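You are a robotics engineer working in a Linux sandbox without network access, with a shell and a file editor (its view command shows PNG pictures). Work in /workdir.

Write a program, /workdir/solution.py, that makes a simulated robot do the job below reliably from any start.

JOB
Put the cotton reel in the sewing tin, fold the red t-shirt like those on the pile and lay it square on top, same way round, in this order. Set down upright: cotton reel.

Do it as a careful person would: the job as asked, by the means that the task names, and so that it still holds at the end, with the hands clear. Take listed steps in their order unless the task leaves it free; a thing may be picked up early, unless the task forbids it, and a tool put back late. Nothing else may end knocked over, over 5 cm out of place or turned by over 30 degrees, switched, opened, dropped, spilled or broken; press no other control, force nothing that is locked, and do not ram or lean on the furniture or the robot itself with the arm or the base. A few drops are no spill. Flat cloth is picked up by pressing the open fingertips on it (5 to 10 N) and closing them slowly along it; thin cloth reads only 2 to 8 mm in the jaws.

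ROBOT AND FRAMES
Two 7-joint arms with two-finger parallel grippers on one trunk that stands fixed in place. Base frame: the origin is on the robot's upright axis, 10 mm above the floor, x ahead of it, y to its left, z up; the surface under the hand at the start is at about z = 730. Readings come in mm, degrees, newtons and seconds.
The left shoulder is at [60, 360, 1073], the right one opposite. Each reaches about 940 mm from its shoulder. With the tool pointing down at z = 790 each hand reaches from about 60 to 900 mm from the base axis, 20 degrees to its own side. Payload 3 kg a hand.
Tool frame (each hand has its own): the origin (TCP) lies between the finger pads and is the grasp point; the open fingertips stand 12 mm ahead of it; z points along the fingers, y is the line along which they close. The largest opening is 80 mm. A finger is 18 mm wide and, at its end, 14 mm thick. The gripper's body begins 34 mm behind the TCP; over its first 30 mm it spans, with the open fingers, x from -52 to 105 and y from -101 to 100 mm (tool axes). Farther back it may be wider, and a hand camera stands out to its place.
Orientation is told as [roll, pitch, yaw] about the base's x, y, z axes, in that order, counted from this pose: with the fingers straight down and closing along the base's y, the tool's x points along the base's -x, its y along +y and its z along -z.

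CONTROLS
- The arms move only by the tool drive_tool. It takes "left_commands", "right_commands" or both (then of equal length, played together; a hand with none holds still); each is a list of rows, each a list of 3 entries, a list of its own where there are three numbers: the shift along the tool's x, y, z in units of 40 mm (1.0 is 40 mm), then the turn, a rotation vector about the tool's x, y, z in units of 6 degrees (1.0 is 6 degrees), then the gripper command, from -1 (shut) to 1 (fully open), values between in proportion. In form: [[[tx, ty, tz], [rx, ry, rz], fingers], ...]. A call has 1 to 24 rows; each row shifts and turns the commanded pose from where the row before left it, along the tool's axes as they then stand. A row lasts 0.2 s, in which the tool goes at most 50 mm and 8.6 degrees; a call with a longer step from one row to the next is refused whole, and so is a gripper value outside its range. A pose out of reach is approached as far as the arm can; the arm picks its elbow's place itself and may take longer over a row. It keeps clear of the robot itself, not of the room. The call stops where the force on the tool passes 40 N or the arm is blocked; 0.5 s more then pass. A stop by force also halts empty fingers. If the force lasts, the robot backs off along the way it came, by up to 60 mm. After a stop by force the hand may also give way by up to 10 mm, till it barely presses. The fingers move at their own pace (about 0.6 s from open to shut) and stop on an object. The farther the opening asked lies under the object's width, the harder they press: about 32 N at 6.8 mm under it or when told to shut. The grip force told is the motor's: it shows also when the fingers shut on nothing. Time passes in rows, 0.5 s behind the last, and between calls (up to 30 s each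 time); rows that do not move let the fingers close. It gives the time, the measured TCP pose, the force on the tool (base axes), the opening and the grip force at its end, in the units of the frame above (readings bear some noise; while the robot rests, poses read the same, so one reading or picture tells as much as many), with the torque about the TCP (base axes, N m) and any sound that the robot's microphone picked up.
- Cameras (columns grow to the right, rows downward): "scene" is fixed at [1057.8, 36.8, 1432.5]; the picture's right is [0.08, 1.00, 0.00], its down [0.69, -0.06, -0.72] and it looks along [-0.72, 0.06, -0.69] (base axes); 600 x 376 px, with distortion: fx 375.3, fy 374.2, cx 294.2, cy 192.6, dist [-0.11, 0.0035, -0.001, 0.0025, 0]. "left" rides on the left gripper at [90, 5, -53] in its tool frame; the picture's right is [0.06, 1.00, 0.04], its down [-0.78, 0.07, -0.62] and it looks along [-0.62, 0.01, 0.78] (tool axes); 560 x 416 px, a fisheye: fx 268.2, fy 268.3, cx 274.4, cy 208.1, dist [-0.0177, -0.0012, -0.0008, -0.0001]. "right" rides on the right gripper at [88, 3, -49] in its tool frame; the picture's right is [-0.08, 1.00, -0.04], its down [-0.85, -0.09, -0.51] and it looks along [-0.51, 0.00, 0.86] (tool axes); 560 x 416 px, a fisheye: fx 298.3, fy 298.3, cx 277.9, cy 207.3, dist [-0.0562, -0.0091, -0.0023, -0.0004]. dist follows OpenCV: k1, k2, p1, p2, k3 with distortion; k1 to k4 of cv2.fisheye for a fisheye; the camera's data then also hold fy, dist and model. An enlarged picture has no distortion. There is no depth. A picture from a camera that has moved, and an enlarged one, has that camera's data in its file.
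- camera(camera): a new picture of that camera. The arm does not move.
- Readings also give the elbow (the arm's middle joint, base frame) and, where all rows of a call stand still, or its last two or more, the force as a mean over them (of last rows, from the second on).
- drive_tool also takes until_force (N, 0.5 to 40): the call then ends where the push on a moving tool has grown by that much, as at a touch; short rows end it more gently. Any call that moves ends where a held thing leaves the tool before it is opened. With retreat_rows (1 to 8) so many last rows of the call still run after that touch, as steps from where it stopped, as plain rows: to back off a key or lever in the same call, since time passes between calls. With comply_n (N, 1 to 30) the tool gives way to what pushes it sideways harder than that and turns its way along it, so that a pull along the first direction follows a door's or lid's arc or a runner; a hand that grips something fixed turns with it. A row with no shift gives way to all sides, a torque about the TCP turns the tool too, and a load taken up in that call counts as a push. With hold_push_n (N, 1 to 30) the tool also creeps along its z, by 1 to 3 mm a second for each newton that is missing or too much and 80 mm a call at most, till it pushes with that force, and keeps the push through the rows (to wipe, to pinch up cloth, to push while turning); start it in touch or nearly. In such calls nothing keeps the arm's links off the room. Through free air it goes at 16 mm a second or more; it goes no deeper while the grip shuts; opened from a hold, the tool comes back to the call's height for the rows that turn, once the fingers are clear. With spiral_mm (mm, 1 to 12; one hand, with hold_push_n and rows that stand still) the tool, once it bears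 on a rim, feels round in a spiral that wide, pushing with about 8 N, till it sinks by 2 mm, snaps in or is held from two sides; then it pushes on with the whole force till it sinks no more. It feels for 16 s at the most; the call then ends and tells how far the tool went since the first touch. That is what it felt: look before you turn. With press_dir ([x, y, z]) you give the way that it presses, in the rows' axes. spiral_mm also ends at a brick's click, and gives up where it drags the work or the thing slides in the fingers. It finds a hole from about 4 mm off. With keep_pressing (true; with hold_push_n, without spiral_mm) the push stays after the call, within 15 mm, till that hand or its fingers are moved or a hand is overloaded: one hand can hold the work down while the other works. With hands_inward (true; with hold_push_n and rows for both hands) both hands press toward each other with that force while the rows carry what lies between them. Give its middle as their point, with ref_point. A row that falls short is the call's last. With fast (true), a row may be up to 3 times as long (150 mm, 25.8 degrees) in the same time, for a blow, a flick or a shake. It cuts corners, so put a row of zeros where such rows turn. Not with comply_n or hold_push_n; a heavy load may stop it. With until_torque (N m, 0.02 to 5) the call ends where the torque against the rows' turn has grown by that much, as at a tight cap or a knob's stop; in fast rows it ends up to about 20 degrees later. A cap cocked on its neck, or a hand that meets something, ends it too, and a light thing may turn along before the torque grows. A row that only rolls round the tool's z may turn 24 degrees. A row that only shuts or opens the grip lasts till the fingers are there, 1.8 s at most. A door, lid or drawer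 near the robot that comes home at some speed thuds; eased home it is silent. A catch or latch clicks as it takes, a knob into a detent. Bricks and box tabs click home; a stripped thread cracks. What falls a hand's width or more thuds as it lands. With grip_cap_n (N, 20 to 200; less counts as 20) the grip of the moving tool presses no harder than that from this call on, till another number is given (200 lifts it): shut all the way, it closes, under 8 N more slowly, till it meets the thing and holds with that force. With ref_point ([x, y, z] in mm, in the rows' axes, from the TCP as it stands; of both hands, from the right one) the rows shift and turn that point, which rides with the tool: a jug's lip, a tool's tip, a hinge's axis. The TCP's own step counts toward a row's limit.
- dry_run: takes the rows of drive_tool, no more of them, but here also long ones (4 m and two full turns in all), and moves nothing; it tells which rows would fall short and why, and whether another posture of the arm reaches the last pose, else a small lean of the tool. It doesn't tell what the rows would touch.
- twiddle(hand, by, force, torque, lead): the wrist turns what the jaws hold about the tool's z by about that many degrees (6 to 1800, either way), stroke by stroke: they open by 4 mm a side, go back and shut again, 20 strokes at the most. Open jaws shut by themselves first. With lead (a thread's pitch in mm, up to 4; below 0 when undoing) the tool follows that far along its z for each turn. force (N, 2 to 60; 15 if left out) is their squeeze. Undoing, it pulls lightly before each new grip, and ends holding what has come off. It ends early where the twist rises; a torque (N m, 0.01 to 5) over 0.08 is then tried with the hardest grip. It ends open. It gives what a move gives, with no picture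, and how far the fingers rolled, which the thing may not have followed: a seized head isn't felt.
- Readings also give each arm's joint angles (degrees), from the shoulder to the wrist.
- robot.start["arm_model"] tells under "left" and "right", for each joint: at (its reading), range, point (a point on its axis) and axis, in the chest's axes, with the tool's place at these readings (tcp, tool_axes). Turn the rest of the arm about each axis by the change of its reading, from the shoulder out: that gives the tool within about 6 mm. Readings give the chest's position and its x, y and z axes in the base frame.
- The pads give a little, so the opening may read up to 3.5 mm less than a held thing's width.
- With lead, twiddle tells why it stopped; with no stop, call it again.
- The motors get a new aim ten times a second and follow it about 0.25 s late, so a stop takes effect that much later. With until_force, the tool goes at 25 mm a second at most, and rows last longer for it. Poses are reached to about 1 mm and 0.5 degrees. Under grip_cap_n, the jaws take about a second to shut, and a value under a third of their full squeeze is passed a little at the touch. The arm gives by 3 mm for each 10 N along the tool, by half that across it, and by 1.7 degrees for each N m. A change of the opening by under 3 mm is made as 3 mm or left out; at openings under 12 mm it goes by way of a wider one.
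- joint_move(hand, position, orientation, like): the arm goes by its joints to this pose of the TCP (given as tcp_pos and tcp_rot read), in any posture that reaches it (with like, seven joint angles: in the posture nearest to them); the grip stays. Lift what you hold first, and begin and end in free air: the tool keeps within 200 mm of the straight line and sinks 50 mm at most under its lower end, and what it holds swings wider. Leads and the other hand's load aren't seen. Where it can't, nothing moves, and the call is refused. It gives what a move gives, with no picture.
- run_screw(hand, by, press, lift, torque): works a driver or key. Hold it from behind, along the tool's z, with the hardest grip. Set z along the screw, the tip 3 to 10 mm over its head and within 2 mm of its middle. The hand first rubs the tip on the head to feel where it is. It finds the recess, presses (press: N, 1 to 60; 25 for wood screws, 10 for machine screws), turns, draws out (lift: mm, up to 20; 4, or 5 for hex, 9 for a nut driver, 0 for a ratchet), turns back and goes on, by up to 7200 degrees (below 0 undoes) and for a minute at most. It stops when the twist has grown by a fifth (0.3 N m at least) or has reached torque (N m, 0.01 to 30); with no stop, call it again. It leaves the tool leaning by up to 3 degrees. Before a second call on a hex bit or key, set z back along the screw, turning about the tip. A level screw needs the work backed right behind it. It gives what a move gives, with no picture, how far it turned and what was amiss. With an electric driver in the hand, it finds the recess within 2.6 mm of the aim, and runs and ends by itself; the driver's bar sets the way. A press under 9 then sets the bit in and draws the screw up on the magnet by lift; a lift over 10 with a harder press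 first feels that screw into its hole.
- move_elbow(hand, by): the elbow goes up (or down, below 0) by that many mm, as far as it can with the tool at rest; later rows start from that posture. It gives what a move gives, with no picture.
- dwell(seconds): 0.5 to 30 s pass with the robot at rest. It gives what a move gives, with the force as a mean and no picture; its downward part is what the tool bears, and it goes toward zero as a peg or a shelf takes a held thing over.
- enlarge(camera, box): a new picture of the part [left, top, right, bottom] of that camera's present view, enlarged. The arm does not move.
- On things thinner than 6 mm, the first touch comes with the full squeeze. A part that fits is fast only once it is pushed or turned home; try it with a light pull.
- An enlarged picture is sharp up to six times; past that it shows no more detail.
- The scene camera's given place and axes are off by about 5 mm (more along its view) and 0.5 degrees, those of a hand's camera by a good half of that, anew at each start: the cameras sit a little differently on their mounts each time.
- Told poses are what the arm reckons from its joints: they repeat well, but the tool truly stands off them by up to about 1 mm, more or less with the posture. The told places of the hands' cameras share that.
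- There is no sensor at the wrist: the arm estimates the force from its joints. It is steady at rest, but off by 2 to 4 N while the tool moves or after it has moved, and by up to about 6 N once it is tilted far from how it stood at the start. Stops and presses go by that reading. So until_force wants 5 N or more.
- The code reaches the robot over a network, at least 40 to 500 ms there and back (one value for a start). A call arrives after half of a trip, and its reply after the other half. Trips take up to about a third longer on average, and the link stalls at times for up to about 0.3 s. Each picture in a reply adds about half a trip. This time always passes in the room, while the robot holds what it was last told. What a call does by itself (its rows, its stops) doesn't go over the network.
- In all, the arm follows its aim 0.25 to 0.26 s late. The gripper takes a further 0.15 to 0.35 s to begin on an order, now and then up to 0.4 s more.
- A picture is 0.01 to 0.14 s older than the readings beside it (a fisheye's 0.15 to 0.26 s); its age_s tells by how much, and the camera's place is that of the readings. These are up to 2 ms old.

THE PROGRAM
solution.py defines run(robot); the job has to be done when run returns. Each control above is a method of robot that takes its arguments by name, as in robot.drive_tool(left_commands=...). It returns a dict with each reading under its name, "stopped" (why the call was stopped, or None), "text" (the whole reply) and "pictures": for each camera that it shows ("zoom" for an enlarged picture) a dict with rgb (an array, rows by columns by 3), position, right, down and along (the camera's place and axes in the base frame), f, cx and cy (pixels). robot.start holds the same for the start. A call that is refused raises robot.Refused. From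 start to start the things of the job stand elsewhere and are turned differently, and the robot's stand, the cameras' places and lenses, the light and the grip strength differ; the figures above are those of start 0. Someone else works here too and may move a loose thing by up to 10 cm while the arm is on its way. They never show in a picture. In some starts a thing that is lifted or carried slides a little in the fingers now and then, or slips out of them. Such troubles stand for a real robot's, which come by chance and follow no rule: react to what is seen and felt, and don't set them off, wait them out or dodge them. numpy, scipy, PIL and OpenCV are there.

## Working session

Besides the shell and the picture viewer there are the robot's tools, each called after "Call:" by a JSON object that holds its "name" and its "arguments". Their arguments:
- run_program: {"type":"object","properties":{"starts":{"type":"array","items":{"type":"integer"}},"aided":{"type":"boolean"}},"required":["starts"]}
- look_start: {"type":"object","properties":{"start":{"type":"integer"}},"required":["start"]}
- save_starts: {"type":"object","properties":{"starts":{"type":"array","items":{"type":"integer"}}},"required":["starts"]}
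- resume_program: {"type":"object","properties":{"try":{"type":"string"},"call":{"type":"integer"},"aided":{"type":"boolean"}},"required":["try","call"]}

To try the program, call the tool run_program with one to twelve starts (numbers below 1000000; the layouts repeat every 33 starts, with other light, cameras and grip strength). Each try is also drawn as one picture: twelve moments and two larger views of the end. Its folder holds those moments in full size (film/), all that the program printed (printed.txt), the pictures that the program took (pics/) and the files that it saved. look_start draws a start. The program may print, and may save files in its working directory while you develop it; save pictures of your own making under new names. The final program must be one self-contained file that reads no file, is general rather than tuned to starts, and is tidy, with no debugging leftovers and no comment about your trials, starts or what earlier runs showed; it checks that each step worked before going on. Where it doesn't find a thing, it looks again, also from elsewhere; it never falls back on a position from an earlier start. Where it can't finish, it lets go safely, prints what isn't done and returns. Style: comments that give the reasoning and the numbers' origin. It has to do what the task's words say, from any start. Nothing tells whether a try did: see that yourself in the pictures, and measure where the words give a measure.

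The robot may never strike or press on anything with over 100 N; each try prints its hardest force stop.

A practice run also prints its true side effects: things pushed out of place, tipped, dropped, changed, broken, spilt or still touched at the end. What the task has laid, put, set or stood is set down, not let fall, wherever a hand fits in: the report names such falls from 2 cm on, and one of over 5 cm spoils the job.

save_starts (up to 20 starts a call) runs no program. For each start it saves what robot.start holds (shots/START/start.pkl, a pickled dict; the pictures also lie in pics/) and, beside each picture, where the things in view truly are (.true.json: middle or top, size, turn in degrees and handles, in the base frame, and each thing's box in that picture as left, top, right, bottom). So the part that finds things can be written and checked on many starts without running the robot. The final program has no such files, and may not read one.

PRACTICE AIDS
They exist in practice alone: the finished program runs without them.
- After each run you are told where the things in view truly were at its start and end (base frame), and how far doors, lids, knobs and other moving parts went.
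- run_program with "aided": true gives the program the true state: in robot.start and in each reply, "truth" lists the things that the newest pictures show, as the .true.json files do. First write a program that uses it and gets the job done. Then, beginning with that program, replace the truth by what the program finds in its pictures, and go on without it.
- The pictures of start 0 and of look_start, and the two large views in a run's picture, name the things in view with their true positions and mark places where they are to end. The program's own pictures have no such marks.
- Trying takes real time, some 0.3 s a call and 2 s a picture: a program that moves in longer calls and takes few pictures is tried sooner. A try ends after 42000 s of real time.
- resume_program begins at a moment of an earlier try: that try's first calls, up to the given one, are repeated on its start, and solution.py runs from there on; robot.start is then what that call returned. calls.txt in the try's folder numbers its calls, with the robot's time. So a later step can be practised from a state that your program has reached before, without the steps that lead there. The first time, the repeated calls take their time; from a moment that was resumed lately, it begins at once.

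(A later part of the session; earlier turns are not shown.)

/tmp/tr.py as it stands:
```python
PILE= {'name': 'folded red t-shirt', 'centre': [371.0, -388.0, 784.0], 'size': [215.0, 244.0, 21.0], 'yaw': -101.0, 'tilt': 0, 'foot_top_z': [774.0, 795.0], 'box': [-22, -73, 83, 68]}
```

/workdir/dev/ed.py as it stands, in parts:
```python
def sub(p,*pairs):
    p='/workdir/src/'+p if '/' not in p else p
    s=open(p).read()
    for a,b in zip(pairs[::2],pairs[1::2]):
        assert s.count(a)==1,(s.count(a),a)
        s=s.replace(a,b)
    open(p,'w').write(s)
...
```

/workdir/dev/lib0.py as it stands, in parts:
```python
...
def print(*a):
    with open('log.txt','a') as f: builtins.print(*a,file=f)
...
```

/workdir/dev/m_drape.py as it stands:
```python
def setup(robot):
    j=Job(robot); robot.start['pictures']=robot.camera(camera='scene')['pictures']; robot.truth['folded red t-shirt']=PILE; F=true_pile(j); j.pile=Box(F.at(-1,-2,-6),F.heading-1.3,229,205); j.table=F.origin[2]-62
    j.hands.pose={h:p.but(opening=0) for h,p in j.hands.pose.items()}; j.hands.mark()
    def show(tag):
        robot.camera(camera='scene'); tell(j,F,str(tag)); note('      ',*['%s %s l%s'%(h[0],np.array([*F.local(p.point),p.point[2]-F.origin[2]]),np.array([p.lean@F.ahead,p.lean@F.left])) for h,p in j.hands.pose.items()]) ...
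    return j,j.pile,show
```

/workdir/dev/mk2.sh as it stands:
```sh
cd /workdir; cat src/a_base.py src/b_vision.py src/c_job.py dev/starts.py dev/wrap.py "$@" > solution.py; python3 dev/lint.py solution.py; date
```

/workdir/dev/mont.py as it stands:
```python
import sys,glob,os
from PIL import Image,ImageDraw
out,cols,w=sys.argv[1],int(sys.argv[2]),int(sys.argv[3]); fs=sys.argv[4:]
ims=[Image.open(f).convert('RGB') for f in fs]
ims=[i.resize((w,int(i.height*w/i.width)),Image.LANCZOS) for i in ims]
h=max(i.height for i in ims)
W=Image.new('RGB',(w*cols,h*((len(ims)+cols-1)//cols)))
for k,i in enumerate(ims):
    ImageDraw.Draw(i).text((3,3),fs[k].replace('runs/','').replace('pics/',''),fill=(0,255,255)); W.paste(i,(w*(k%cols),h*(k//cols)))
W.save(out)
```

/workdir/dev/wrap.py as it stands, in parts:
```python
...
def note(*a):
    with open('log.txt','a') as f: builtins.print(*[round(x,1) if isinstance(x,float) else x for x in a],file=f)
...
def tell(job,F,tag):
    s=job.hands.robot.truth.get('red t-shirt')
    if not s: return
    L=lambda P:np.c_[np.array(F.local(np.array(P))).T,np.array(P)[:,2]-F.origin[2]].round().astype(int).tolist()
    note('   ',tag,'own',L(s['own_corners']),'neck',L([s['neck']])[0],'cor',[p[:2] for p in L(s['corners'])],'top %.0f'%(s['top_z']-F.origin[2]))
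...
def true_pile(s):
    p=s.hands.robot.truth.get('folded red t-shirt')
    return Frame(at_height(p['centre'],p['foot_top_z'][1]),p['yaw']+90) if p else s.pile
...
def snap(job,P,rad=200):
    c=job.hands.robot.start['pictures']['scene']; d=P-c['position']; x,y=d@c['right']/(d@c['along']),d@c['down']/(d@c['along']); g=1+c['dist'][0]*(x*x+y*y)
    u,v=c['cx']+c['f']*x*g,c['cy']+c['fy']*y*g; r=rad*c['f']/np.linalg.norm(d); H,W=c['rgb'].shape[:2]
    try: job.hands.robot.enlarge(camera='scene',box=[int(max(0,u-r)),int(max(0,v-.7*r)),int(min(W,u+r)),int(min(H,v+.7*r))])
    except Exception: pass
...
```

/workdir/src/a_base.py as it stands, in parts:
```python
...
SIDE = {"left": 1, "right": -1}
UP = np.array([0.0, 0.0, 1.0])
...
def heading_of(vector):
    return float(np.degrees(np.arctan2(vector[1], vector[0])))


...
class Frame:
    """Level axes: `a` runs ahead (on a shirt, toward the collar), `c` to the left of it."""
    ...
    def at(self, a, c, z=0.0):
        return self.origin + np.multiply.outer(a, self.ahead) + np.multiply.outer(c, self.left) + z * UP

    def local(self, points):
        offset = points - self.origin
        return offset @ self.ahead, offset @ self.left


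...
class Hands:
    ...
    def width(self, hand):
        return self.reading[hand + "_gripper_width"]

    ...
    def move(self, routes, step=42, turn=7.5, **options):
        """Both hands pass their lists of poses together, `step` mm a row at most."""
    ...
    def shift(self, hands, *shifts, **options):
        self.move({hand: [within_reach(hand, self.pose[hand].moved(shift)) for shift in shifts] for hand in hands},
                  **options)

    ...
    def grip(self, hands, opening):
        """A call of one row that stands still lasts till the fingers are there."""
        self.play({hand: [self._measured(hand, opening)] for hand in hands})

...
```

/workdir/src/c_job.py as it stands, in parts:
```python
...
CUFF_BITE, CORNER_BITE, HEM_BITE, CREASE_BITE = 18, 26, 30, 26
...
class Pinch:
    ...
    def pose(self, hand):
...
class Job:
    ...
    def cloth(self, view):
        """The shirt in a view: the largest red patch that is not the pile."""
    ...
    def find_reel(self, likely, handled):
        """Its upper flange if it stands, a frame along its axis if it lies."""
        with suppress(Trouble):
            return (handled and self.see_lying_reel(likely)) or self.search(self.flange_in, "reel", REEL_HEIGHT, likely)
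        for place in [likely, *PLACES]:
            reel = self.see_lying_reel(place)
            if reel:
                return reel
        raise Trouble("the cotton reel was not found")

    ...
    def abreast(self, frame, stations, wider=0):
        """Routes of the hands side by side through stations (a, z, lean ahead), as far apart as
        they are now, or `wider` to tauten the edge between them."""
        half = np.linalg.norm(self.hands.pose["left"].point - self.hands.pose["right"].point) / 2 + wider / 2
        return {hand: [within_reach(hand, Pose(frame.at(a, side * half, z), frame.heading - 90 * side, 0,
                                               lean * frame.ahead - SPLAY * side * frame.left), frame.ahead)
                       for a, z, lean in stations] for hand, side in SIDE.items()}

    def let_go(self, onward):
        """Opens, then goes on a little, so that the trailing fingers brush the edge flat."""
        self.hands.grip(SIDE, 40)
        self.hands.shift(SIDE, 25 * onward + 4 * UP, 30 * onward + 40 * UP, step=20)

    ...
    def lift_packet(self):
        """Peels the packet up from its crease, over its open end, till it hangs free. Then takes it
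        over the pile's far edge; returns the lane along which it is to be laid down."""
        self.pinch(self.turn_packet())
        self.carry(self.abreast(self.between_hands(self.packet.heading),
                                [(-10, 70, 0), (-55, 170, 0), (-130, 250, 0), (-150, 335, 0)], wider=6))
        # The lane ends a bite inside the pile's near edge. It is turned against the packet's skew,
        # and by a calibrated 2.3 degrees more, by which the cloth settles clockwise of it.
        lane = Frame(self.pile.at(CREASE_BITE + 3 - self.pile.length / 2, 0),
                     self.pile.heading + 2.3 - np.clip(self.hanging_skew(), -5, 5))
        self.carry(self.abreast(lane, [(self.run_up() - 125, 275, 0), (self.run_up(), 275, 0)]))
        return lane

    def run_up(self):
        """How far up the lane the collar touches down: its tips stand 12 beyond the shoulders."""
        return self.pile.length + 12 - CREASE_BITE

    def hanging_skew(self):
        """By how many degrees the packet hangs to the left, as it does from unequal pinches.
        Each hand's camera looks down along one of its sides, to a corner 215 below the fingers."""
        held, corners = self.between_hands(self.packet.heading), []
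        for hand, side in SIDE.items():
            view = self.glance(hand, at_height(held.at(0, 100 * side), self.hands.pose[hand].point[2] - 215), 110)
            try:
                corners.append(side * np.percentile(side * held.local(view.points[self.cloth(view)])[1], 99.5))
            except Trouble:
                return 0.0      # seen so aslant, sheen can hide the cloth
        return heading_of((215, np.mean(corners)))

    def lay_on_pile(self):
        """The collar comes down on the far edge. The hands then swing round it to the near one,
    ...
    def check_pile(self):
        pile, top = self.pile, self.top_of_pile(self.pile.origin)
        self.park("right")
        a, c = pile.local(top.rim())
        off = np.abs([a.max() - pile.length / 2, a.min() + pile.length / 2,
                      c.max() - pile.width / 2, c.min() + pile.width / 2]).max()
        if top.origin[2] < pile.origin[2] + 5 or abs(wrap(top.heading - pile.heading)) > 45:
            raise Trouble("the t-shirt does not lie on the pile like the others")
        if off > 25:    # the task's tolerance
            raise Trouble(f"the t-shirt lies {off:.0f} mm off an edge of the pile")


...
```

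View /tmp/a.png

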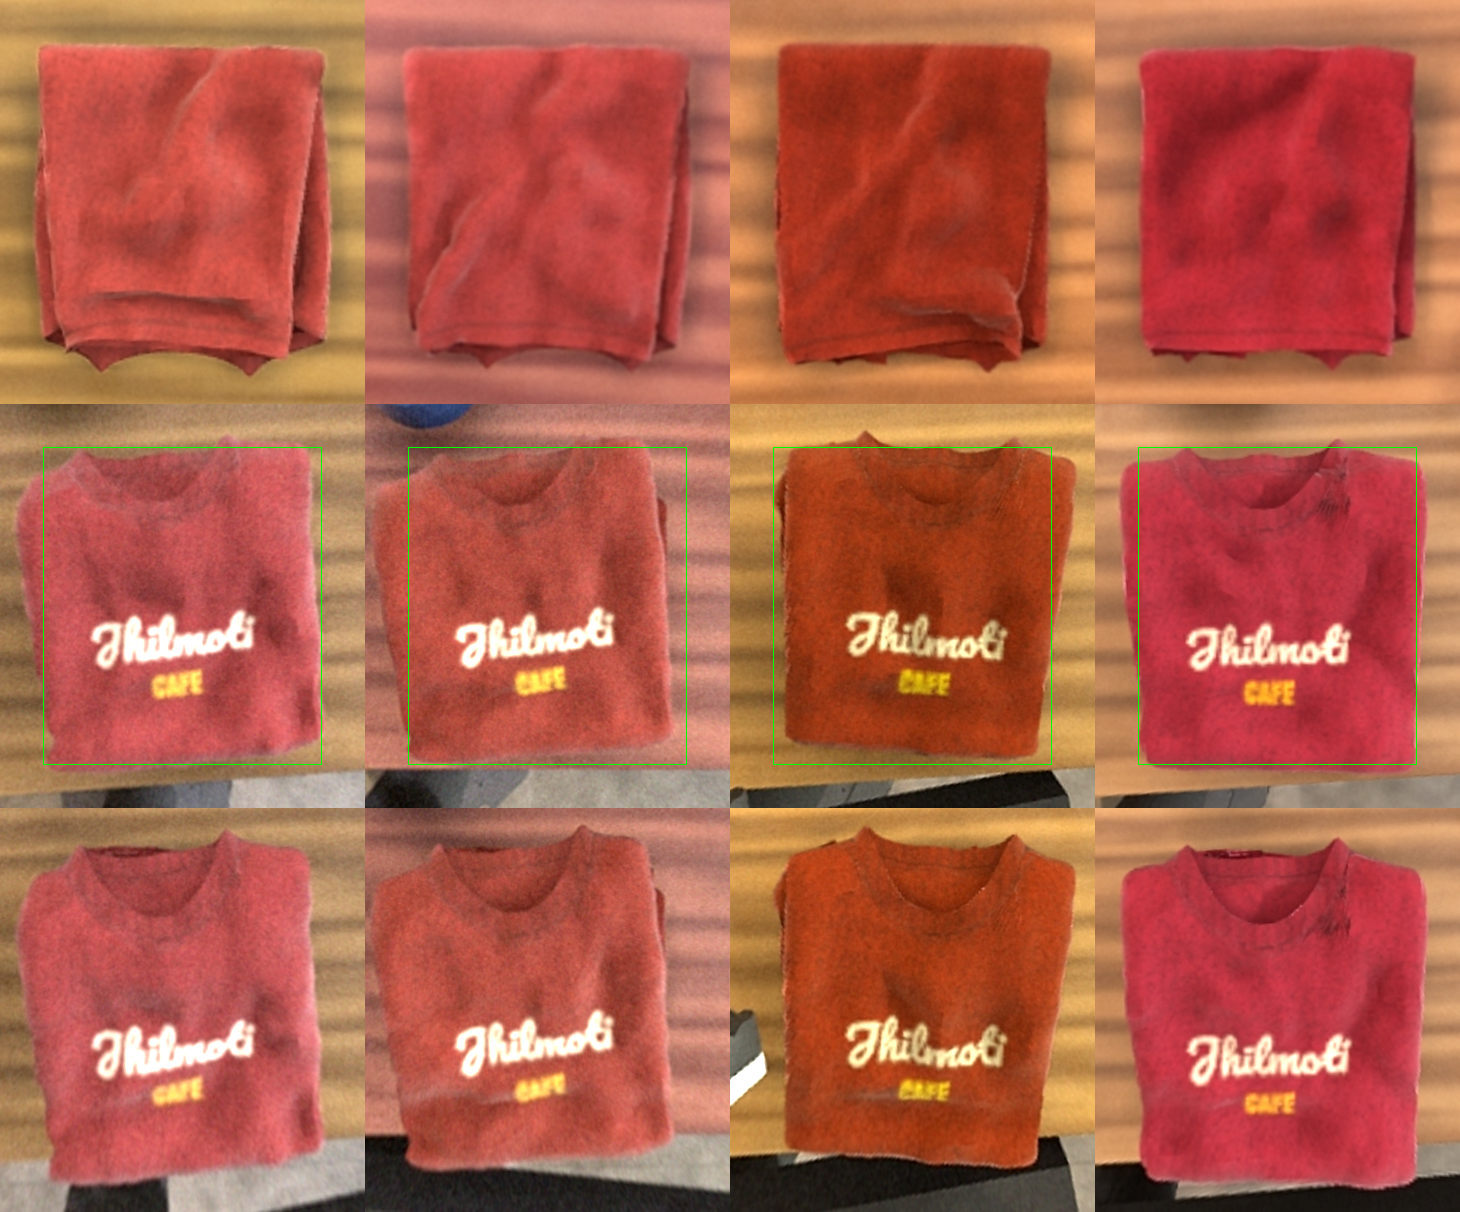

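```bash
cd /workdir && tail -32 runs/050_start217/calls.txt | cut -c1-200; cat dev/wrap.py; head -c 1500 dev/tab.py; cat dev/m_drape.py | head -50
```

```text
226 449.4 s dwell
227 449.7 s camera
228 454.5 s drive_tool
229 455.8 s dwell
230 456.1 s camera
231 457.8 s drive_tool
232 462.2 s drive_tool
233 466.4 s drive_tool
234 467.6 s dwell
235 467.9 s camera
236 469.4 s dwell
237 469.6 s camera
238 475.2 s drive_tool
239 476.3 s drive_tool
240 480.6 s drive_tool
241 486.4 s drive_tool
242 487.9 s drive_tool
243 488.9 s drive_tool
244 493.0 s drive_tool
245 496.0 s drive_tool
246 497.2 s dwell
247 497.5 s camera
248 500.0 s drive_tool
249 502.2 s joint_move
250 503.4 s dwell
251 503.6 s camera
252 506.2 s drive_tool
253 508.2 s joint_move
254 509.4 s dwell
255 509.6 s camera
256 513.7 s drive_tool
257 515.0 s drive_tool

# ---- dev
import builtins,traceback,time,random
from PIL import Image
np.set_printoptions(suppress=True,precision=0,linewidth=200)
VARY={}
def note(*a):
    with open('log.txt','a') as f: builtins.print(*[round(x,1) if isinstance(x,float) else x for x in a],file=f)
def _ti(self,*a):
    Exception.__init__(self,*a); note('  TROUBLE',str(a[0])[:100],[f.name for f in traceback.extract_stack() if f.name not in('g','play','move','go','_ti','persist','run','<dictcomp>')][-3:])
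Trouble.__init__=_ti
class Spy:
    def __init__(s,r): s.r=r; s.start=r.start; s.Refused=r.Refused; s.n=0; s.truth={}; s.take(r.start)
    def take(s,rep):
        for t in rep.get('truth') or []:
            k=t['name']+('_top' if 'top' in t else '')
            if k.startswith('folded') and k in s.truth and s.truth[k]['centre'][2]>t['centre'][2]+8: continue
            s.truth[k]=t
    def __getattr__(s,name):
        def f(**kw):
            rep=getattr(s.r,name)(**kw); s.n+=1; s.take(rep)
            if rep.get('stopped') and ('until_force' not in kw or 'as much as' not in rep['stopped']): note('  #%d STOP'%s.n,rep['stopped'][8:100])
            for l in rep['text'].split('\n'):
                if 'out of reach' in l: note('  #%d SHORT'%s.n,l[:1],l[l.find('(row'):][:80],*[np.array(rep[h+'_joint angles']) for h in SIDE])
            return rep
        return f
def tell(job,F,tag):
    s=job.hands.robot.truth.get('red t-shirt')
    if not s: return
    L=lambda P:np.c_[np.array(F.local(np.array(P))).T,np.array(P)[:,2]-F.origin[2]].round().astype(int).tolist()
    note('   ',tag,'own',L(s['own_corners']),'neck',L([s['neck']])[0],'cor',[p[:2] for p in L(s['corners'])],'top %.0f'%(s['top_z']-F.origin[2]))
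def hook(name,after,before=None):
    f=getattr(Job,name)
    def g(self,*a,**k):
        if before: before(self,a)
        n=self.hands.robot.n; r=f(self,*a,**k); after(self,'#%d-%d t%.0f %s'%(n,self.hands.robot.n,self.hands.reading['clock'],name),a,r); return r
    setattr(Job,name,g)
def box(b): return '%s h%.1f %.0fx%.0f'%(b.origin,b.heading,b.length,b.width)
def flat(s,name,F,L,W):
    a,c=np.meshgrid(np.arange(L/2,-L/2,-1.),np.arange(W/2,-W/2,-1.),indexing='ij'); p=s.last.picture
    u,v,_=project(p,F.at(a,c)); im=cv2.remap(np.asarray(p['rgb']),u.astype('f'),v.astype('f'),cv2.INTER_CUBIC)
    Image.fromarray(np.clip(im*(200/np.percentile(im[...,0],90)),0,255).astype('uint8')).save('o_%s_%03d.png'%(name,s.hands.robot.n))
def true_pile(s):
    p=s.hands.robot.truth.get('folded red t-shirt')
    return Frame(at_height(p['centre'],p['foot_top_z'][1]),p['yaw']+90) if p else s.pile
def on_top(s,t,a,r):
    F=true_pile(s) or r; note(t,box(r),'rel',np.array(F.local(r.origin)),'%.0f %.1f'%(r.origin[2]-F.origin[2],r.heading-F.heading))
    flat(s,'pile',Frame(at_height(F.origin,r.origin[2]-10),F.heading),320,300)
hook('glance',lambda s,t,a,r:setattr(s,'last',r))
hook('take_stock',lambda s,t,a,r:note(t,s.table,s.hands.robot.truth.get('sewing tin',{}).get('foot_top_z'),s.scale*100,'tin',s.tin.middle,s.tin.diameter))
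hook('top_of_pile',on_top)
hook('stow_reel',lambda s,t,a,r:note(t))
hook('see_lying_reel',lambda s,t,a,r:note(t,r and r.origin,r and r.heading,[s.hands.robot.truth['cotton reel'][k] for k in('centre','yaw','tilt')] if s.hands.robot.truth else ''))
hook('take_reel',lambda s,t,a,r:note(t,s.hands.width('right')))
hook('lower_reel',lambda s,t,a,r:note(t,s.hands.pose['right'].point[2]-a[0].point[2],np.array(s.hands.reading['right_ft_force']),np.array(s.hands.reading['right_joint angles'])))
_ft=find_tin
def find_tin(v):
    r=_ft(v); note('find_tin',r and (r.middle,round(r.diameter),round(float(r.roundness),2))); return r
hook('hanging_skew',lambda s,t,a,r:(note(t,r),tell(s,s.between_hands(s.packet.heading),'HANG')))
hook('fold_arc',lambda s,t,a,r:setattr(s,'pre',s.shirt))
hook('fold_side',lambda s,t,a,r:tell(s,s.pre,'FOLD%d'%a[0]))
hook('aim',lambda s,t,a,r:note(t,a[0],np.array([(r.corner-a[1].corner)@r.out,(r.corner-a[1].corner)@r.aside]),'bite',r.bite))
hook('slide',lambda s,t,a,r:note(t,*a[1:]))
hook('stroke_out',lambda s,t,a,r:note(t,a[0],a[2]))
hook('close_on',lambda s,t,a,r:note(t,*['%s w%.1f g%.0f z%.0f%s'%(h[0],s.hands.width(h),s.hands.squeeze(h),s.hands.pose[h].point[2]-s.table,'' if s.hands.holds(h) else ' MISS') for h in a[0]]))
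hook('see_shirt',lambda s,t,a,r:(note(t,a[0],s.shirt.origin,s.shirt.heading),flat(s,'shirt%d'%len(a[0]),Frame(s.shirt.at(245,0,4),s.shirt.heading),540,600)))
hook('see_strip',lambda s,t,a,r:(note(t,box(r[0])),tell(s,r[0],'STRIP'),flat(s,'strip',r[0],540,260)))
hook('see_packet',lambda s,t,a,r:(note(t,box(s.packet)),tell(s,s.packet,'PACK'),flat(s,'packet',s.packet,300,260)))
def snap(job,P,rad=200):
    c=job.hands.robot.start['pictures']['scene']; d=P-c['position']; x,y=d@c['right']/(d@c['along']),d@c['down']/(d@c['along']); g=1+c['dist'][0]*(x*x+y*y)
    u,v=c['cx']+c['f']*x*g,c['cy']+c['fy']*y*g; r=rad*c['f']/np.linalg.norm(d); H,W=c['rgb'].shape[:2]
    try: job.hands.robot.enlarge(camera='scene',box=[int(max(0,u-r)),int(max(0,v-.7*r)),int(min(W,u+r)),int(min(H,v+.7*r))])
    except Exception: pass
hook('check_pile',lambda *a:0,lambda s,a:(snap(s,s.pile.origin),tell(s,true_pile(s),'END')))
whole=run
def run(robot):
    t0=time.time(); rnd=random.Random(str(robot.start['left_tcp_pos'])+str(VARY))
    P={k:rnd.choice(v) for k,v in VARY.items()}; globals().update(P); note('P',*[('%s=%s'%kv).replace(' ','') for kv in P.items()])
    try: whole(Spy(robot))
    except Exception as e: note('FAIL',repr(e)[:200],[f.name+':%d'%f.lineno for f in traceback.extract_tb(e.__traceback__) if f.name!='g'][2:])
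    note('real',time.time()-t0)
import sys,re,glob,numpy as np
def parse(l):
    own,neck,cor=[np.array(eval(x),float) for x in re.search(r'own (.*) neck (.*) cor (.*) top',l).groups()]
    q={(a>0,c>0):np.array([a,c]) for a,c in cor}; return own,neck,q,float(l.split()[-1])
rows=[]
print('start pileH | pack LxW neckc creaseSkew top | END neck a c, crease a c skew w, shoulder c w, top | seen a c dh LxW')
for r in sys.argv[1:]:
  for f in sorted(glob.glob(f'/workdir/runs/{r}_start*/log.txt')):
    L=open(f).read().split('\n'); E=[l for l in L if ' END own' in l]
    if not E: continue
    try:
        o,n,q,t=parse([l for l in L if 'PACK' in l][-1]); O,N,Q,T=parse(E[-1]); tp=[l for l in L if 'top_of_pile' in l]
        cr=(Q[0,1]+Q[0,0])/2
        v=[n[1]-(q[1,1][1]+q[1,0][1])/2,q[1,1][0]-q[1,0][0],t,N[0],N[1],cr[0],cr[1],Q[0,1][0]-Q[0,0][0],Q[0,1][1]-Q[0,0][1],(Q[1,1][1]+Q[1,0][1])/2,Q[1,1][1]-Q[1,0][1],T]
    except KeyError: print(f,'odd'); continue
    rows.append(v)
    print('%4s %3.0f |'%(f.split('start')[1][:-8],float(re.search(r' h(\S+)',tp[0]).group(1))),[l for l in L if 'see_packet' in l and '#' in l][-1].split()[-1],'%3.0f %3.0f %2.0f | %3.0f %3.0f, %4.0f %2.0f %3.0f %3.0f, %3.0f %3.0f, %2.0f |'%tuple(v),re.sub(r'\s+',' ',tp[-1].split(' h')[1].split(' ',1)[1]).replace('.]',']').replace('. ',' ').replace('rel ',''),' '.join(x.split('=')[1] for x in L[0].split()[1:]))
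print('mean',np.mean(rows,0).round(1)); print('sd',np.std(rows,0).round(1))
def setup(robot):
    j=Job(robot); robot.start['pictures']=robot.camera(camera='scene')['pictures']; robot.truth['folded red t-shirt']=PILE; F=true_pile(j); j.pile=Box(F.at(-1,-2,-6),F.heading-1.3,229,205); j.table=F.origin[2]-62
    j.hands.pose={h:p.but(opening=0) for h,p in j.hands.pose.items()}; j.hands.mark()
    def show(tag):
        robot.camera(camera='scene'); tell(j,F,str(tag)); note('      ',*['%s %s l%s'%(h[0],np.array([*F.local(p.point),p.point[2]-F.origin[2]]),np.array([p.lean@F.ahead,p.lean@F.left])) for h,p in j.hands.pose.items()]); snap(j,F.at(40,0,110),300)
    return j,j.pile,show
```

```bash
cd /workdir && python3 - <<'E'
import glob
for d in sorted(glob.glob('runs/050_*')+glob.glob('runs/047_*')):
    L=[l.split() for l in open(d+'/calls.txt') if l[0].isdigit()]
    cams=[i for i,l in enumerate(L) if l[3]=='camera']; i=cams[-4]
    print(d[5:],L[i][0],[round(float(L[k+1][1])-float(L[k][1]),1) for k in range(i,i+9)])
E
cat dev/mkd.sh; cat dev/m_d1.py; cat dev/starts.py | head -5 | cut -c1-300; grep -h -A12 '"folded red' shots/1009/pics/000_scene.true.json | tr -d '\n ' | cut -c1-600; python3 -c "print(217%33,1009%33)"
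```

```text
047_start200 246 [5.9, 5.0, 2.1, 1.4, 0.9, 4.7, 1.6, 3.0, 1.0]
047_start201 233 [5.2, 4.4, 5.6, 1.3, 0.8, 4.0, 1.6, 2.8, 1.6]
047_start202 248 [5.4, 4.5, 1.4, 1.7, 1.8, 4.9, 1.7, 3.0, 1.2]
047_start203 235 [5.2, 4.1, 5.6, 1.4, 0.8, 4.1, 1.5, 2.8, 1.3]
047_start204 239 [4.5, 4.3, 1.3, 1.4, 0.8, 4.1, 2.8, 1.2, 1.2]
047_start205 226 [5.7, 1.1, 4.3, 1.5, 1.5, 1.1, 4.9, 3.1, 1.2]
047_start206 220 [5.2, 4.2, 1.4, 1.4, 0.8, 4.8, 2.8, 1.0, 0.1]
047_start207 221 [5.1, 4.5, 1.4, 1.7, 1.0, 4.8, 1.7, 2.9, 1.4]
047_start208 222 [5.9, 1.4, 4.5, 1.7, 1.8, 1.1, 5.0, 3.1, 1.4]
047_start209 231 [5.4, 4.4, 1.3, 1.6, 0.9, 4.9, 2.9, 1.1, 1.2]
047_start210 314 [5.4, 1.8, 4.3, 1.3, 1.3, 1.0, 5.3, 1.6, 2.8]
047_start228 225 [5.7, 4.4, 1.9, 1.6, 0.9, 5.3, 1.6, 3.6, 1.3]
050_start211 229 [5.0, 4.2, 1.7, 1.3, 0.8, 4.1, 1.2, 2.8, 1.4]
050_start212 236 [5.4, 1.0, 4.2, 5.6, 1.3, 1.0, 3.9, 3.0, 1.4]
050_start213 223 [6.3, 1.8, 4.3, 2.3, 1.6, 0.8, 4.7, 3.4, 1.2]
050_start214 235 [5.5, 4.5, 1.5, 1.7, 1.2, 4.6, 2.3, 3.6, 1.8]
050_start215 216 [5.3, 4.2, 1.2, 1.4, 0.8, 4.6, 2.8, 1.1, 0.1]
050_start216 235 [5.6, 1.7, 5.1, 1.5, 1.6, 1.1, 4.9, 1.9, 2.9]
050_start217 237 [5.6, 1.1, 4.3, 5.8, 1.5, 1.0, 4.1, 3.0, 1.2]
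050_start218 244 [5.6, 0.8, 4.2, 1.4, 1.3, 0.8, 5.0, 4.2, 2.8]
050_start219 235 [5.8, 4.4, 1.6, 1.7, 1.7, 4.8, 1.6, 3.8, 1.3]
050_start220 235 [5.6, 4.2, 1.2, 1.4, 0.9, 4.8, 2.8, 1.0, 1.1]
050_start221 219 [5.6, 4.3, 1.5, 1.5, 1.1, 4.9, 2.9, 1.2, 0.4]
050_start243 225 [6.2, 2.2, 4.3, 1.8, 1.6, 1.6, 6.1, 1.7, 3.2]
# mkd.sh layout main
cd /workdir; python3 - $1 > /tmp/tr.py <<'E'
exec(open('/workdir/dev/plan.py').read().split("if __name__")[0])
print('PILE=',truth(int(sys.argv[1])%33)['folded red t-shirt'])
E
bash dev/mk2.sh /tmp/tr.py dev/m_drape.py $2
def whole(robot):
    j,pile,show=setup(robot); far,near=140,-86
    for st in [(0,275,0),(far,275,0),(far,205,0),(far-50,190,-2),(far-120,140,-5),(near+42,85,-10),(near+16,55,-10),(near,42,-10)]:
        j.hands.move(j.abreast(pile,[st]),step=22); show(st)
    j.let_go(-pile.ahead); show('end')
STARTS= {(581.5, 327.6, 1059.7): 3, (474.3, 375.0, 989.8): 39, (518.3, 169.4, 1015.6): 23, (563.6, 307.1, 1003.1): 33, (554.9, 189.1, 1081.1): 8, (494.0, 265.1, 1035.8): 5, (549.4, 276.5, 1081.8): 17, (487.7, 288.7, 1006.6): 35, (505.1, 282.1, 1011.7): 26, (577.6, 358.0, 1019.6): 27, (532.0, 341.8, 

{"time_s":0.0,"things":[{"name":"cottonreel","centre":[502.0,-13.0,755.0],"size":[32.0,32.0,49.0],"yaw":-24.0,"tilt":0,"foot_top_z":[730.0,780.0],"box":[290,201,303,225]},{"name":"sewingtin","top":[744.0,-137.0,735.0],"size":[86.0,86.0],"yaw":-14.0},{"name":"redt-shirt","centre":[711.0,290.0,733.0],"corners":[[846.0,560.0,733.0],[457.0,481.0,733.0],[445.0,116.0,732.0],[829.0,12.0,733.0]],"top_z":738.0,"own_corners":[[445.0,116.0,732.0],[457.0,481.0,733.0],[846.0,560.0,733.0],[829.0,12.0,733.0]],"lies_open":1.0,"neck":[934.0,283.0,732.0],"box":[264,209,552,387]},{"name":"sewingtin","centre":[74
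19 19
```

```bash
cd /workdir && cat > dev/m_r1.py <<'E'
def whole(robot):
    note(robot.start['text'][:1500])
    j,pile,show=setup(robot); show('laid')
    j.hands.grip(SIDE,40); note(j.hands.reading['text'][:1500]); show('open')
    o=-pile.ahead; j.hands.shift(SIDE, 25 * o + 4 * UP, 30 * o + 40 * UP, step=20); show('end')
E
bash dev/mkd.sh 217 dev/m_r1.py
```

```text
UNUSED STARTS
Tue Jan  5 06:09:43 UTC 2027
```

Call:
{"name": "resume_program", "arguments": {"try": "050_start217", "call": 240, "aided": true}}

```text
start 217: the program ran to its end; ended at 490 s after 9 calls; force stops 0; side effects: none; picture: runs/051_start217/film.png
truly, at the start (base frame, mm): cotton reel middle [502.0, -13.0, 755.0], turned -24.0 degrees; sewing tin top [744.0, -137.0, 735.0], turned -14.0 degrees; red t-shirt middle [711.0, 290.0, 733.0], its own corners (two of the hem, then the upper outer ends) [[445.0, 116.0, 732.0], [457.0, 481.0, 733.0], [846.0, 561.0, 733.0], [829.0, 12.0, 733.0]], the middle of its top edge [934.0, 283.0, 732.0], 100% lying open; folded red t-shirt middle [464.0, -189.0, 782.0], turned -103.0 degrees; folded red t-shirt middle [461.0, -190.0, 761.0], turned -101.0 degrees; folded red t-shirt middle [466.0, -199.0, 741.0], turned -104.0 degrees; sewing tin middle [744.0, -137.0, 756.0], turned -14.0 degrees
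truly, at the end (base frame, mm): cotton reel middle [745.0, -141.0, 759.0], turned -24.0 degrees; sewing tin top [744.0, -137.0, 735.0], turned -14.0 degrees; red t-shirt middle [458.0, -183.0, 806.0], its own corners (two of the hem, then the upper outer ends) [[559.0, -161.0, 800.0], [554.0, -238.0, 807.0], [515.0, -170.0, 813.0], [493.0, -224.0, 814.0]], the middle of its top edge [579.0, -196.0, 794.0], 29% lying open; folded red t-shirt middle [464.0, -189.0, 782.0], turned -103.0 degrees; folded red t-shirt middle [461.0, -190.0, 761.0], turned -101.0 degrees; folded red t-shirt middle [466.0, -199.0, 741.0], turned -104.0 degrees; sewing tin middle [744.0, -137.0, 756.0], turned -14.0 degrees
```

```bash
cd /workdir && cat runs/051*/log.txt | cut -c1-400
```

```text
P
clock: 480.6
left_tcp_pos: [397.1, -83.0, 825.8]
left_tcp_rot: [-10.3, -14.2, -99.2]
left_ft_force: [-1.1, -1.0, 3.5]
left_torque: [0.22, -0.32, 0.31]
left_gripper_width: 7.4
left_grasp_force: 18.7
left_joint angles: [36.1, 25.7, 14.1, 125.5, 23.0, 30.5, -71.6]
left_elbow: [216.9, 220.0, 1322.9]
right_tcp_pos: [366.0, -257.2, 824.3]
right_tcp_rot: [9.7, -14.0, 78.3]
right_ft_force: [0.9, 0.9, 1.0]
right_torque: [-0.04, -0.27, 0.17]
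right_gripper_width: 7.1
right_grasp_force: 15.0
right_joint angles: [20.9, -0.1, -2.8, 164.5, 45.6, 24.0, -104.7]
right_elbow: [137.8, -335.0, 1389.1]
left joints allow a turn about the tool's z of: [190.0, -210.0]
right joints allow a turn about the tool's z of: [220.0, -100.0]
chest position: [0.1, 0.1, 1073.1]
chest axes: [[1.0, 0.0, 0.0], [0.0, 1.0, 0.0], [0.0, 0.0, 1.0]]
    laid own [[86, 50, 9], [98, -27, 16], [44, 30, 21], [34, -28, 22]] neck [112, 19, 1] cor [[98, 113], [-93, 102], [-82, -111], [118, -94]] top 43
       l [-89.  88.  33.] l[ -9. -15.] r [-80. -88.  31.] l[-10.  14.]
clock: 487.4
left_tcp_pos: [396.6, -82.3, 825.8]
left_tcp_rot: [-10.4, -14.2, -99.2]
left_ft_force: [-0.3, -0.4, 1.8]
left_mean force: [-0.41, -0.45, 1.97]
left_torque: [0.27, -0.07, 0.29]
left_gripper_width: 40.5
left_grasp_force: 0.0
left_joint angles: [36.1, 25.6, 14.1, 125.6, 22.9, 30.6, -71.7]
left_elbow: [217.1, 221.0, 1322.8]
right_tcp_pos: [365.9, -257.1, 824.4]
right_tcp_rot: [9.8, -14.0, 78.3]
right_ft_force: [0.0, -0.2, -1.1]
right_mean force: [0.03, -0.03, -0.87]
right_torque: [-0.04, -0.11, 0.12]
right_gripper_width: 40.2
right_grasp_force: 0.0
right_joint angles: [20.9, -0.2, -2.8, 164.5, 45.4, 24.1, -104.6]
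right_elbow: [137.8, -335.0, 1389.1]
left joints allow a turn about the tool's z of: [190.0, -210.0]
right joints allow a turn about the tool's z of: [220.0, -100.0]
chest position: [0.1, 0.1, 1073.1]
chest axes: [[1.0, 0.0, 0.0], [0.0, 1.0, 0.0], [0.0, 0.0, 1.0]]
    open own [[86, 49, 7], [100, -27, 14], [45, 30, 20], [36, -29, 21]] neck [114, 19, 1] cor [[100, 112], [-108, 98], [-93, -105], [120, -93]] top 35
       l [-90.  89.  33.] l[-10. -15.] r [-80. -88.  31.] l[-10.  14.]
    end own [[86, 49, 7], [99, -27, 14], [45, 30, 20], [36, -28, 21]] neck [114, 19, 1] cor [[100, 112], [-121, 98], [-105, -99], [120, -93]] top 35
       l [-119.   90.   72.] l[ -9. -15.] r [-110.  -87.   71.] l[-15.  10.]
real 98.6
```

```bash
cd /workdir && cat > dev/m_r1.py <<'E'
def whole(robot):
    j,pile,show=setup(robot); l,r=[j.hands.pose[h].point for h in SIDE]
    def hang(tag):
        robot.camera(camera='scene'); l,r=[j.hands.pose[h].point for h in SIDE]; H=Frame((l+r)/2,heading_of(l-r)-90); tell(j,H,'H '+tag); note('      dz',l[2]-r[2],j.hands.width('left'),j.hands.width('right')); snap(j,H.at(0,0,-110),260)
    hang('lift'); F=true_pile(j)
    lane=Frame(F.at(-85,0,-9),F.heading+2.8); far=j.run_up()
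    for sts in [[(far-125,275,0),(far,275,0)],[(far,205,0)],[(far-50,190,-2.5),(far-120,140,-5)],[(42,85,-10),(16,55,-10),(0,42,-10)]]:
        j.hands.move(j.abreast(lane,sts),step=22); hang(str(sts[-1]))
    j.let_go(-pile.ahead); show('end')
E
bash dev/mkd.sh 217 dev/m_r1.py
```

```text
UNUSED STARTS
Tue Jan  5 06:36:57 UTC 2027
```

Call:
{"name": "resume_program", "arguments": {"try": "050_start217", "call": 237, "aided": true}}

```text
start 217: the program ran to its end; ended at 490 s after 20 calls; force stops 0; side effects: none; picture: runs/052_start217/film.png
truly, at the start (base frame, mm): cotton reel middle [502.0, -13.0, 755.0], turned -24.0 degrees; sewing tin top [744.0, -137.0, 735.0], turned -14.0 degrees; red t-shirt middle [711.0, 290.0, 733.0], its own corners (two of the hem, then the upper outer ends) [[445.0, 116.0, 732.0], [457.0, 481.0, 733.0], [846.0, 561.0, 733.0], [829.0, 12.0, 733.0]], the middle of its top edge [934.0, 283.0, 732.0], 100% lying open; folded red t-shirt middle [464.0, -189.0, 782.0], turned -103.0 degrees; folded red t-shirt middle [461.0, -190.0, 761.0], turned -101.0 degrees; folded red t-shirt middle [466.0, -199.0, 741.0], turned -104.0 degrees; sewing tin middle [744.0, -137.0, 756.0], turned -14.0 degrees
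truly, at the end (base frame, mm): cotton reel middle [745.0, -141.0, 759.0], turned -24.0 degrees; sewing tin top [744.0, -137.0, 735.0], turned -14.0 degrees; red t-shirt middle [457.0, -183.0, 805.0], its own corners (two of the hem, then the upper outer ends) [[562.0, -169.0, 801.0], [553.0, -238.0, 802.0], [517.0, -171.0, 805.0], [492.0, -226.0, 808.0]], the middle of its top edge [580.0, -199.0, 794.0], 28% lying open; folded red t-shirt middle [464.0, -189.0, 782.0], turned -103.0 degrees; folded red t-shirt middle [461.0, -190.0, 761.0], turned -101.0 degrees; folded red t-shirt middle [466.0, -199.0, 741.0], turned -104.0 degrees; sewing tin middle [744.0, -137.0, 756.0], turned -14.0 degrees
```

```bash
cd /workdir && cat runs/052*/log.txt | cut -c1-400; python3 dev/mont.py /tmp/a.png 3 480 runs/052*/pics/*zoom*.png
```

```text
P
    H lift own [[-10, 26, -211], [-8, -30, -222], [-2, 24, -158], [3, -33, -143]] neck [7, 5, -234] cor [[3, 104], [-56, 77], [-14, -107], [6, -107]] top 12
      dz 3.3 7.3 7.1
    H (215, 275, 0) own [[-24, 25, -213], [-21, -37, -220], [-12, 19, -159], [-3, -37, -142]] neck [-8, -1, -234] cor [[2, 103], [-66, 77], [-28, -111], [2, -112]] top 11
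      dz -1.0 7.3 7.0
    H (215, 205, 0) own [[-7, 31, -202], [-10, -32, -200], [10, 22, -157], [15, -36, -141]] neck [13, 6, -227] cor [[12, 100], [-45, 85], [-35, -86], [10, -104]] top 12
      dz 1.2 7.3 7.1
    H (95, 140, -5) own [[114, 31, -125], [113, -31, -132], [71, 25, -113], [68, -32, -103]] neck [137, 12, -146] cor [[110, 104], [-17, 97], [-2, -112], [139, -90]] top 11
      dz 0.5 7.3 7.1
    H (0, 42, -10) own [[178, 33, -25], [181, -36, -24], [134, 23, -20], [118, -36, -18]] neck [201, 6, -32] cor [[182, 105], [-4, 102], [-3, -111], [197, -104]] top 11
      dz -0.2 7.4 7.1
    end own [[91, 42, 8], [98, -28, 9], [48, 29, 12], [36, -30, 15]] neck [115, 16, 1] cor [[93, 115], [-120, 99], [-108, -99], [118, -94]] top 33
       l [-119.   89.   71.] l[ -9. -15.] r [-110.  -87.   73.] l[-14.  11.]
real 263.5
```

View /tmp/a.png

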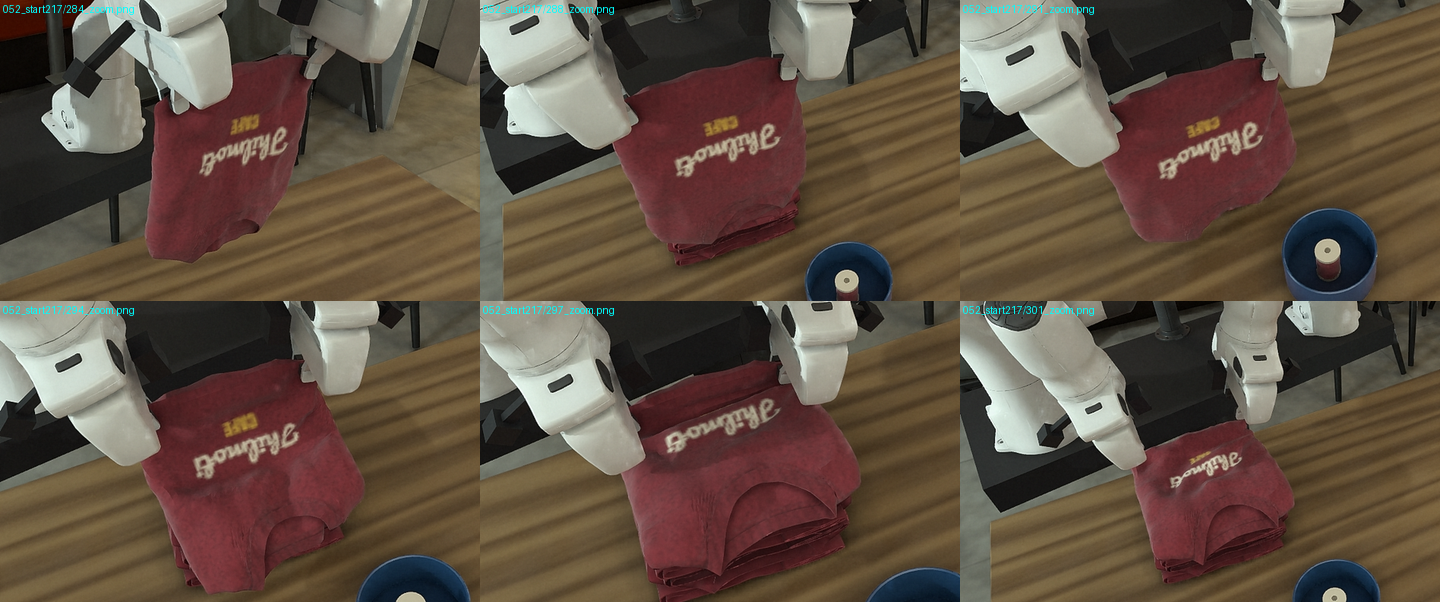

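```bash
cd /workdir && cat dev/ed.py | head -20; python3 - <<'E'
import sys; sys.path.insert(0,'/workdir/dev'); from ed import *
f='src/c_job.py'
sub(f,'''        # and by a calibrated 2.3 degrees more, by which the cloth settles clockwise of it.
        lane = Frame(self.pile.at(CREASE_BITE + 3 - self.pile.length / 2, 0),
                     self.pile.heading + 2.3 - np.clip(self.hanging_skew(), -5, 5))
''','''        # and by a calibrated 2 degrees more, by which the cloth settles clockwise of it.
        lane = Frame(self.pile.at(CREASE_BITE + 3 - self.pile.length / 2, 0),
                     self.pile.heading + 2 - np.clip(self.hanging_skew(), -4, 4))
''')
sub(f,'''            try:
                corners.append(side * np.percentile(side * held.local(view.points[self.cloth(view)])[1], 99.5))
            except Trouble:
                return 0.0      # seen so aslant, sheen can hide the cloth
        return heading_of((215, np.mean(corners)))
''','''            with suppress(Trouble):
                corners.append(side * np.percentile(side * held.local(view.points[self.cloth(view)])[1], 99.5))
        # Seen so aslant, sheen can make cloth and wood alike. True corners lie the packet's width apart.
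        if len(corners) < 2 or abs(corners[0] - corners[1] - self.packet.width) > 20:
            return 0.0
        return heading_of((215, np.mean(corners)))
''')
sub(f,'''        if off > 25:    # the task's tolerance
''','''        if off > 25 + 5:    # the task's tolerance, and what a rectangle's corners stand beyond the round shoulders
''')
E
cat src/a_base.py src/b_vision.py src/c_job.py > solution.py; python3 dev/lint.py solution.py; diff solution.py dev/cand2.py; cp solution.py dev/cand3.py
```

```text
def sub(p,*pairs):
    p='/workdir/src/'+p if '/' not in p else p
    s=open(p).read()
    for a,b in zip(pairs[::2],pairs[1::2]):
        assert s.count(a)==1,(s.count(a),a)
        s=s.replace(a,b)
    open(p,'w').write(s)
def fn(p,name,new):
    """replace a def (method or function) by new text"""
    import re
    p='/workdir/src/'+p if '/' not in p else p
    L=open(p).read().split('\n')
    I=[i for i,l in enumerate(L) if re.match(r'\s*(def|class) %s\b'%name,l)]; assert len(I)==1,(name,I)
    i=I[0]; ind=len(L[i])-len(L[i].lstrip()); j=i+1
    while j<len(L) and (not L[j].strip() or len(L[j])-len(L[j].lstrip())>ind): j+=1
    while not L[j-1].strip(): j-=1
    if not new: j+=1
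    L[i:j]=new.strip('\n').split('\n') if new else []
    open(p,'w').write('\n'.join(L))
1265c1265
<         # and by a calibrated 2 degrees more, by which the cloth settles clockwise of it.
---
>         # and by a calibrated 2.3 degrees more, by which the cloth settles clockwise of it.
1267c1267
<                      self.pile.heading + 2 - np.clip(self.hanging_skew(), -4, 4))
---
>                      self.pile.heading + 2.3 - np.clip(self.hanging_skew(), -5, 5))
1281c1281
<             with suppress(Trouble):
---
>             try:
1283,1285c1283,1284
<         # Seen so aslant, sheen can make cloth and wood alike. True corners lie the packet's width apart.
<         if len(corners) < 2 or abs(corners[0] - corners[1] - self.packet.width) > 20:
<             return 0.0
---
>             except Trouble:
>                 return 0.0      # seen so aslant, sheen can hide the cloth
1309c1308
<         if off > 25 + 5:    # the task's tolerance, and what a rectangle's corners stand beyond the round shoulders
---
>         if off > 25:    # the task's tolerance
```

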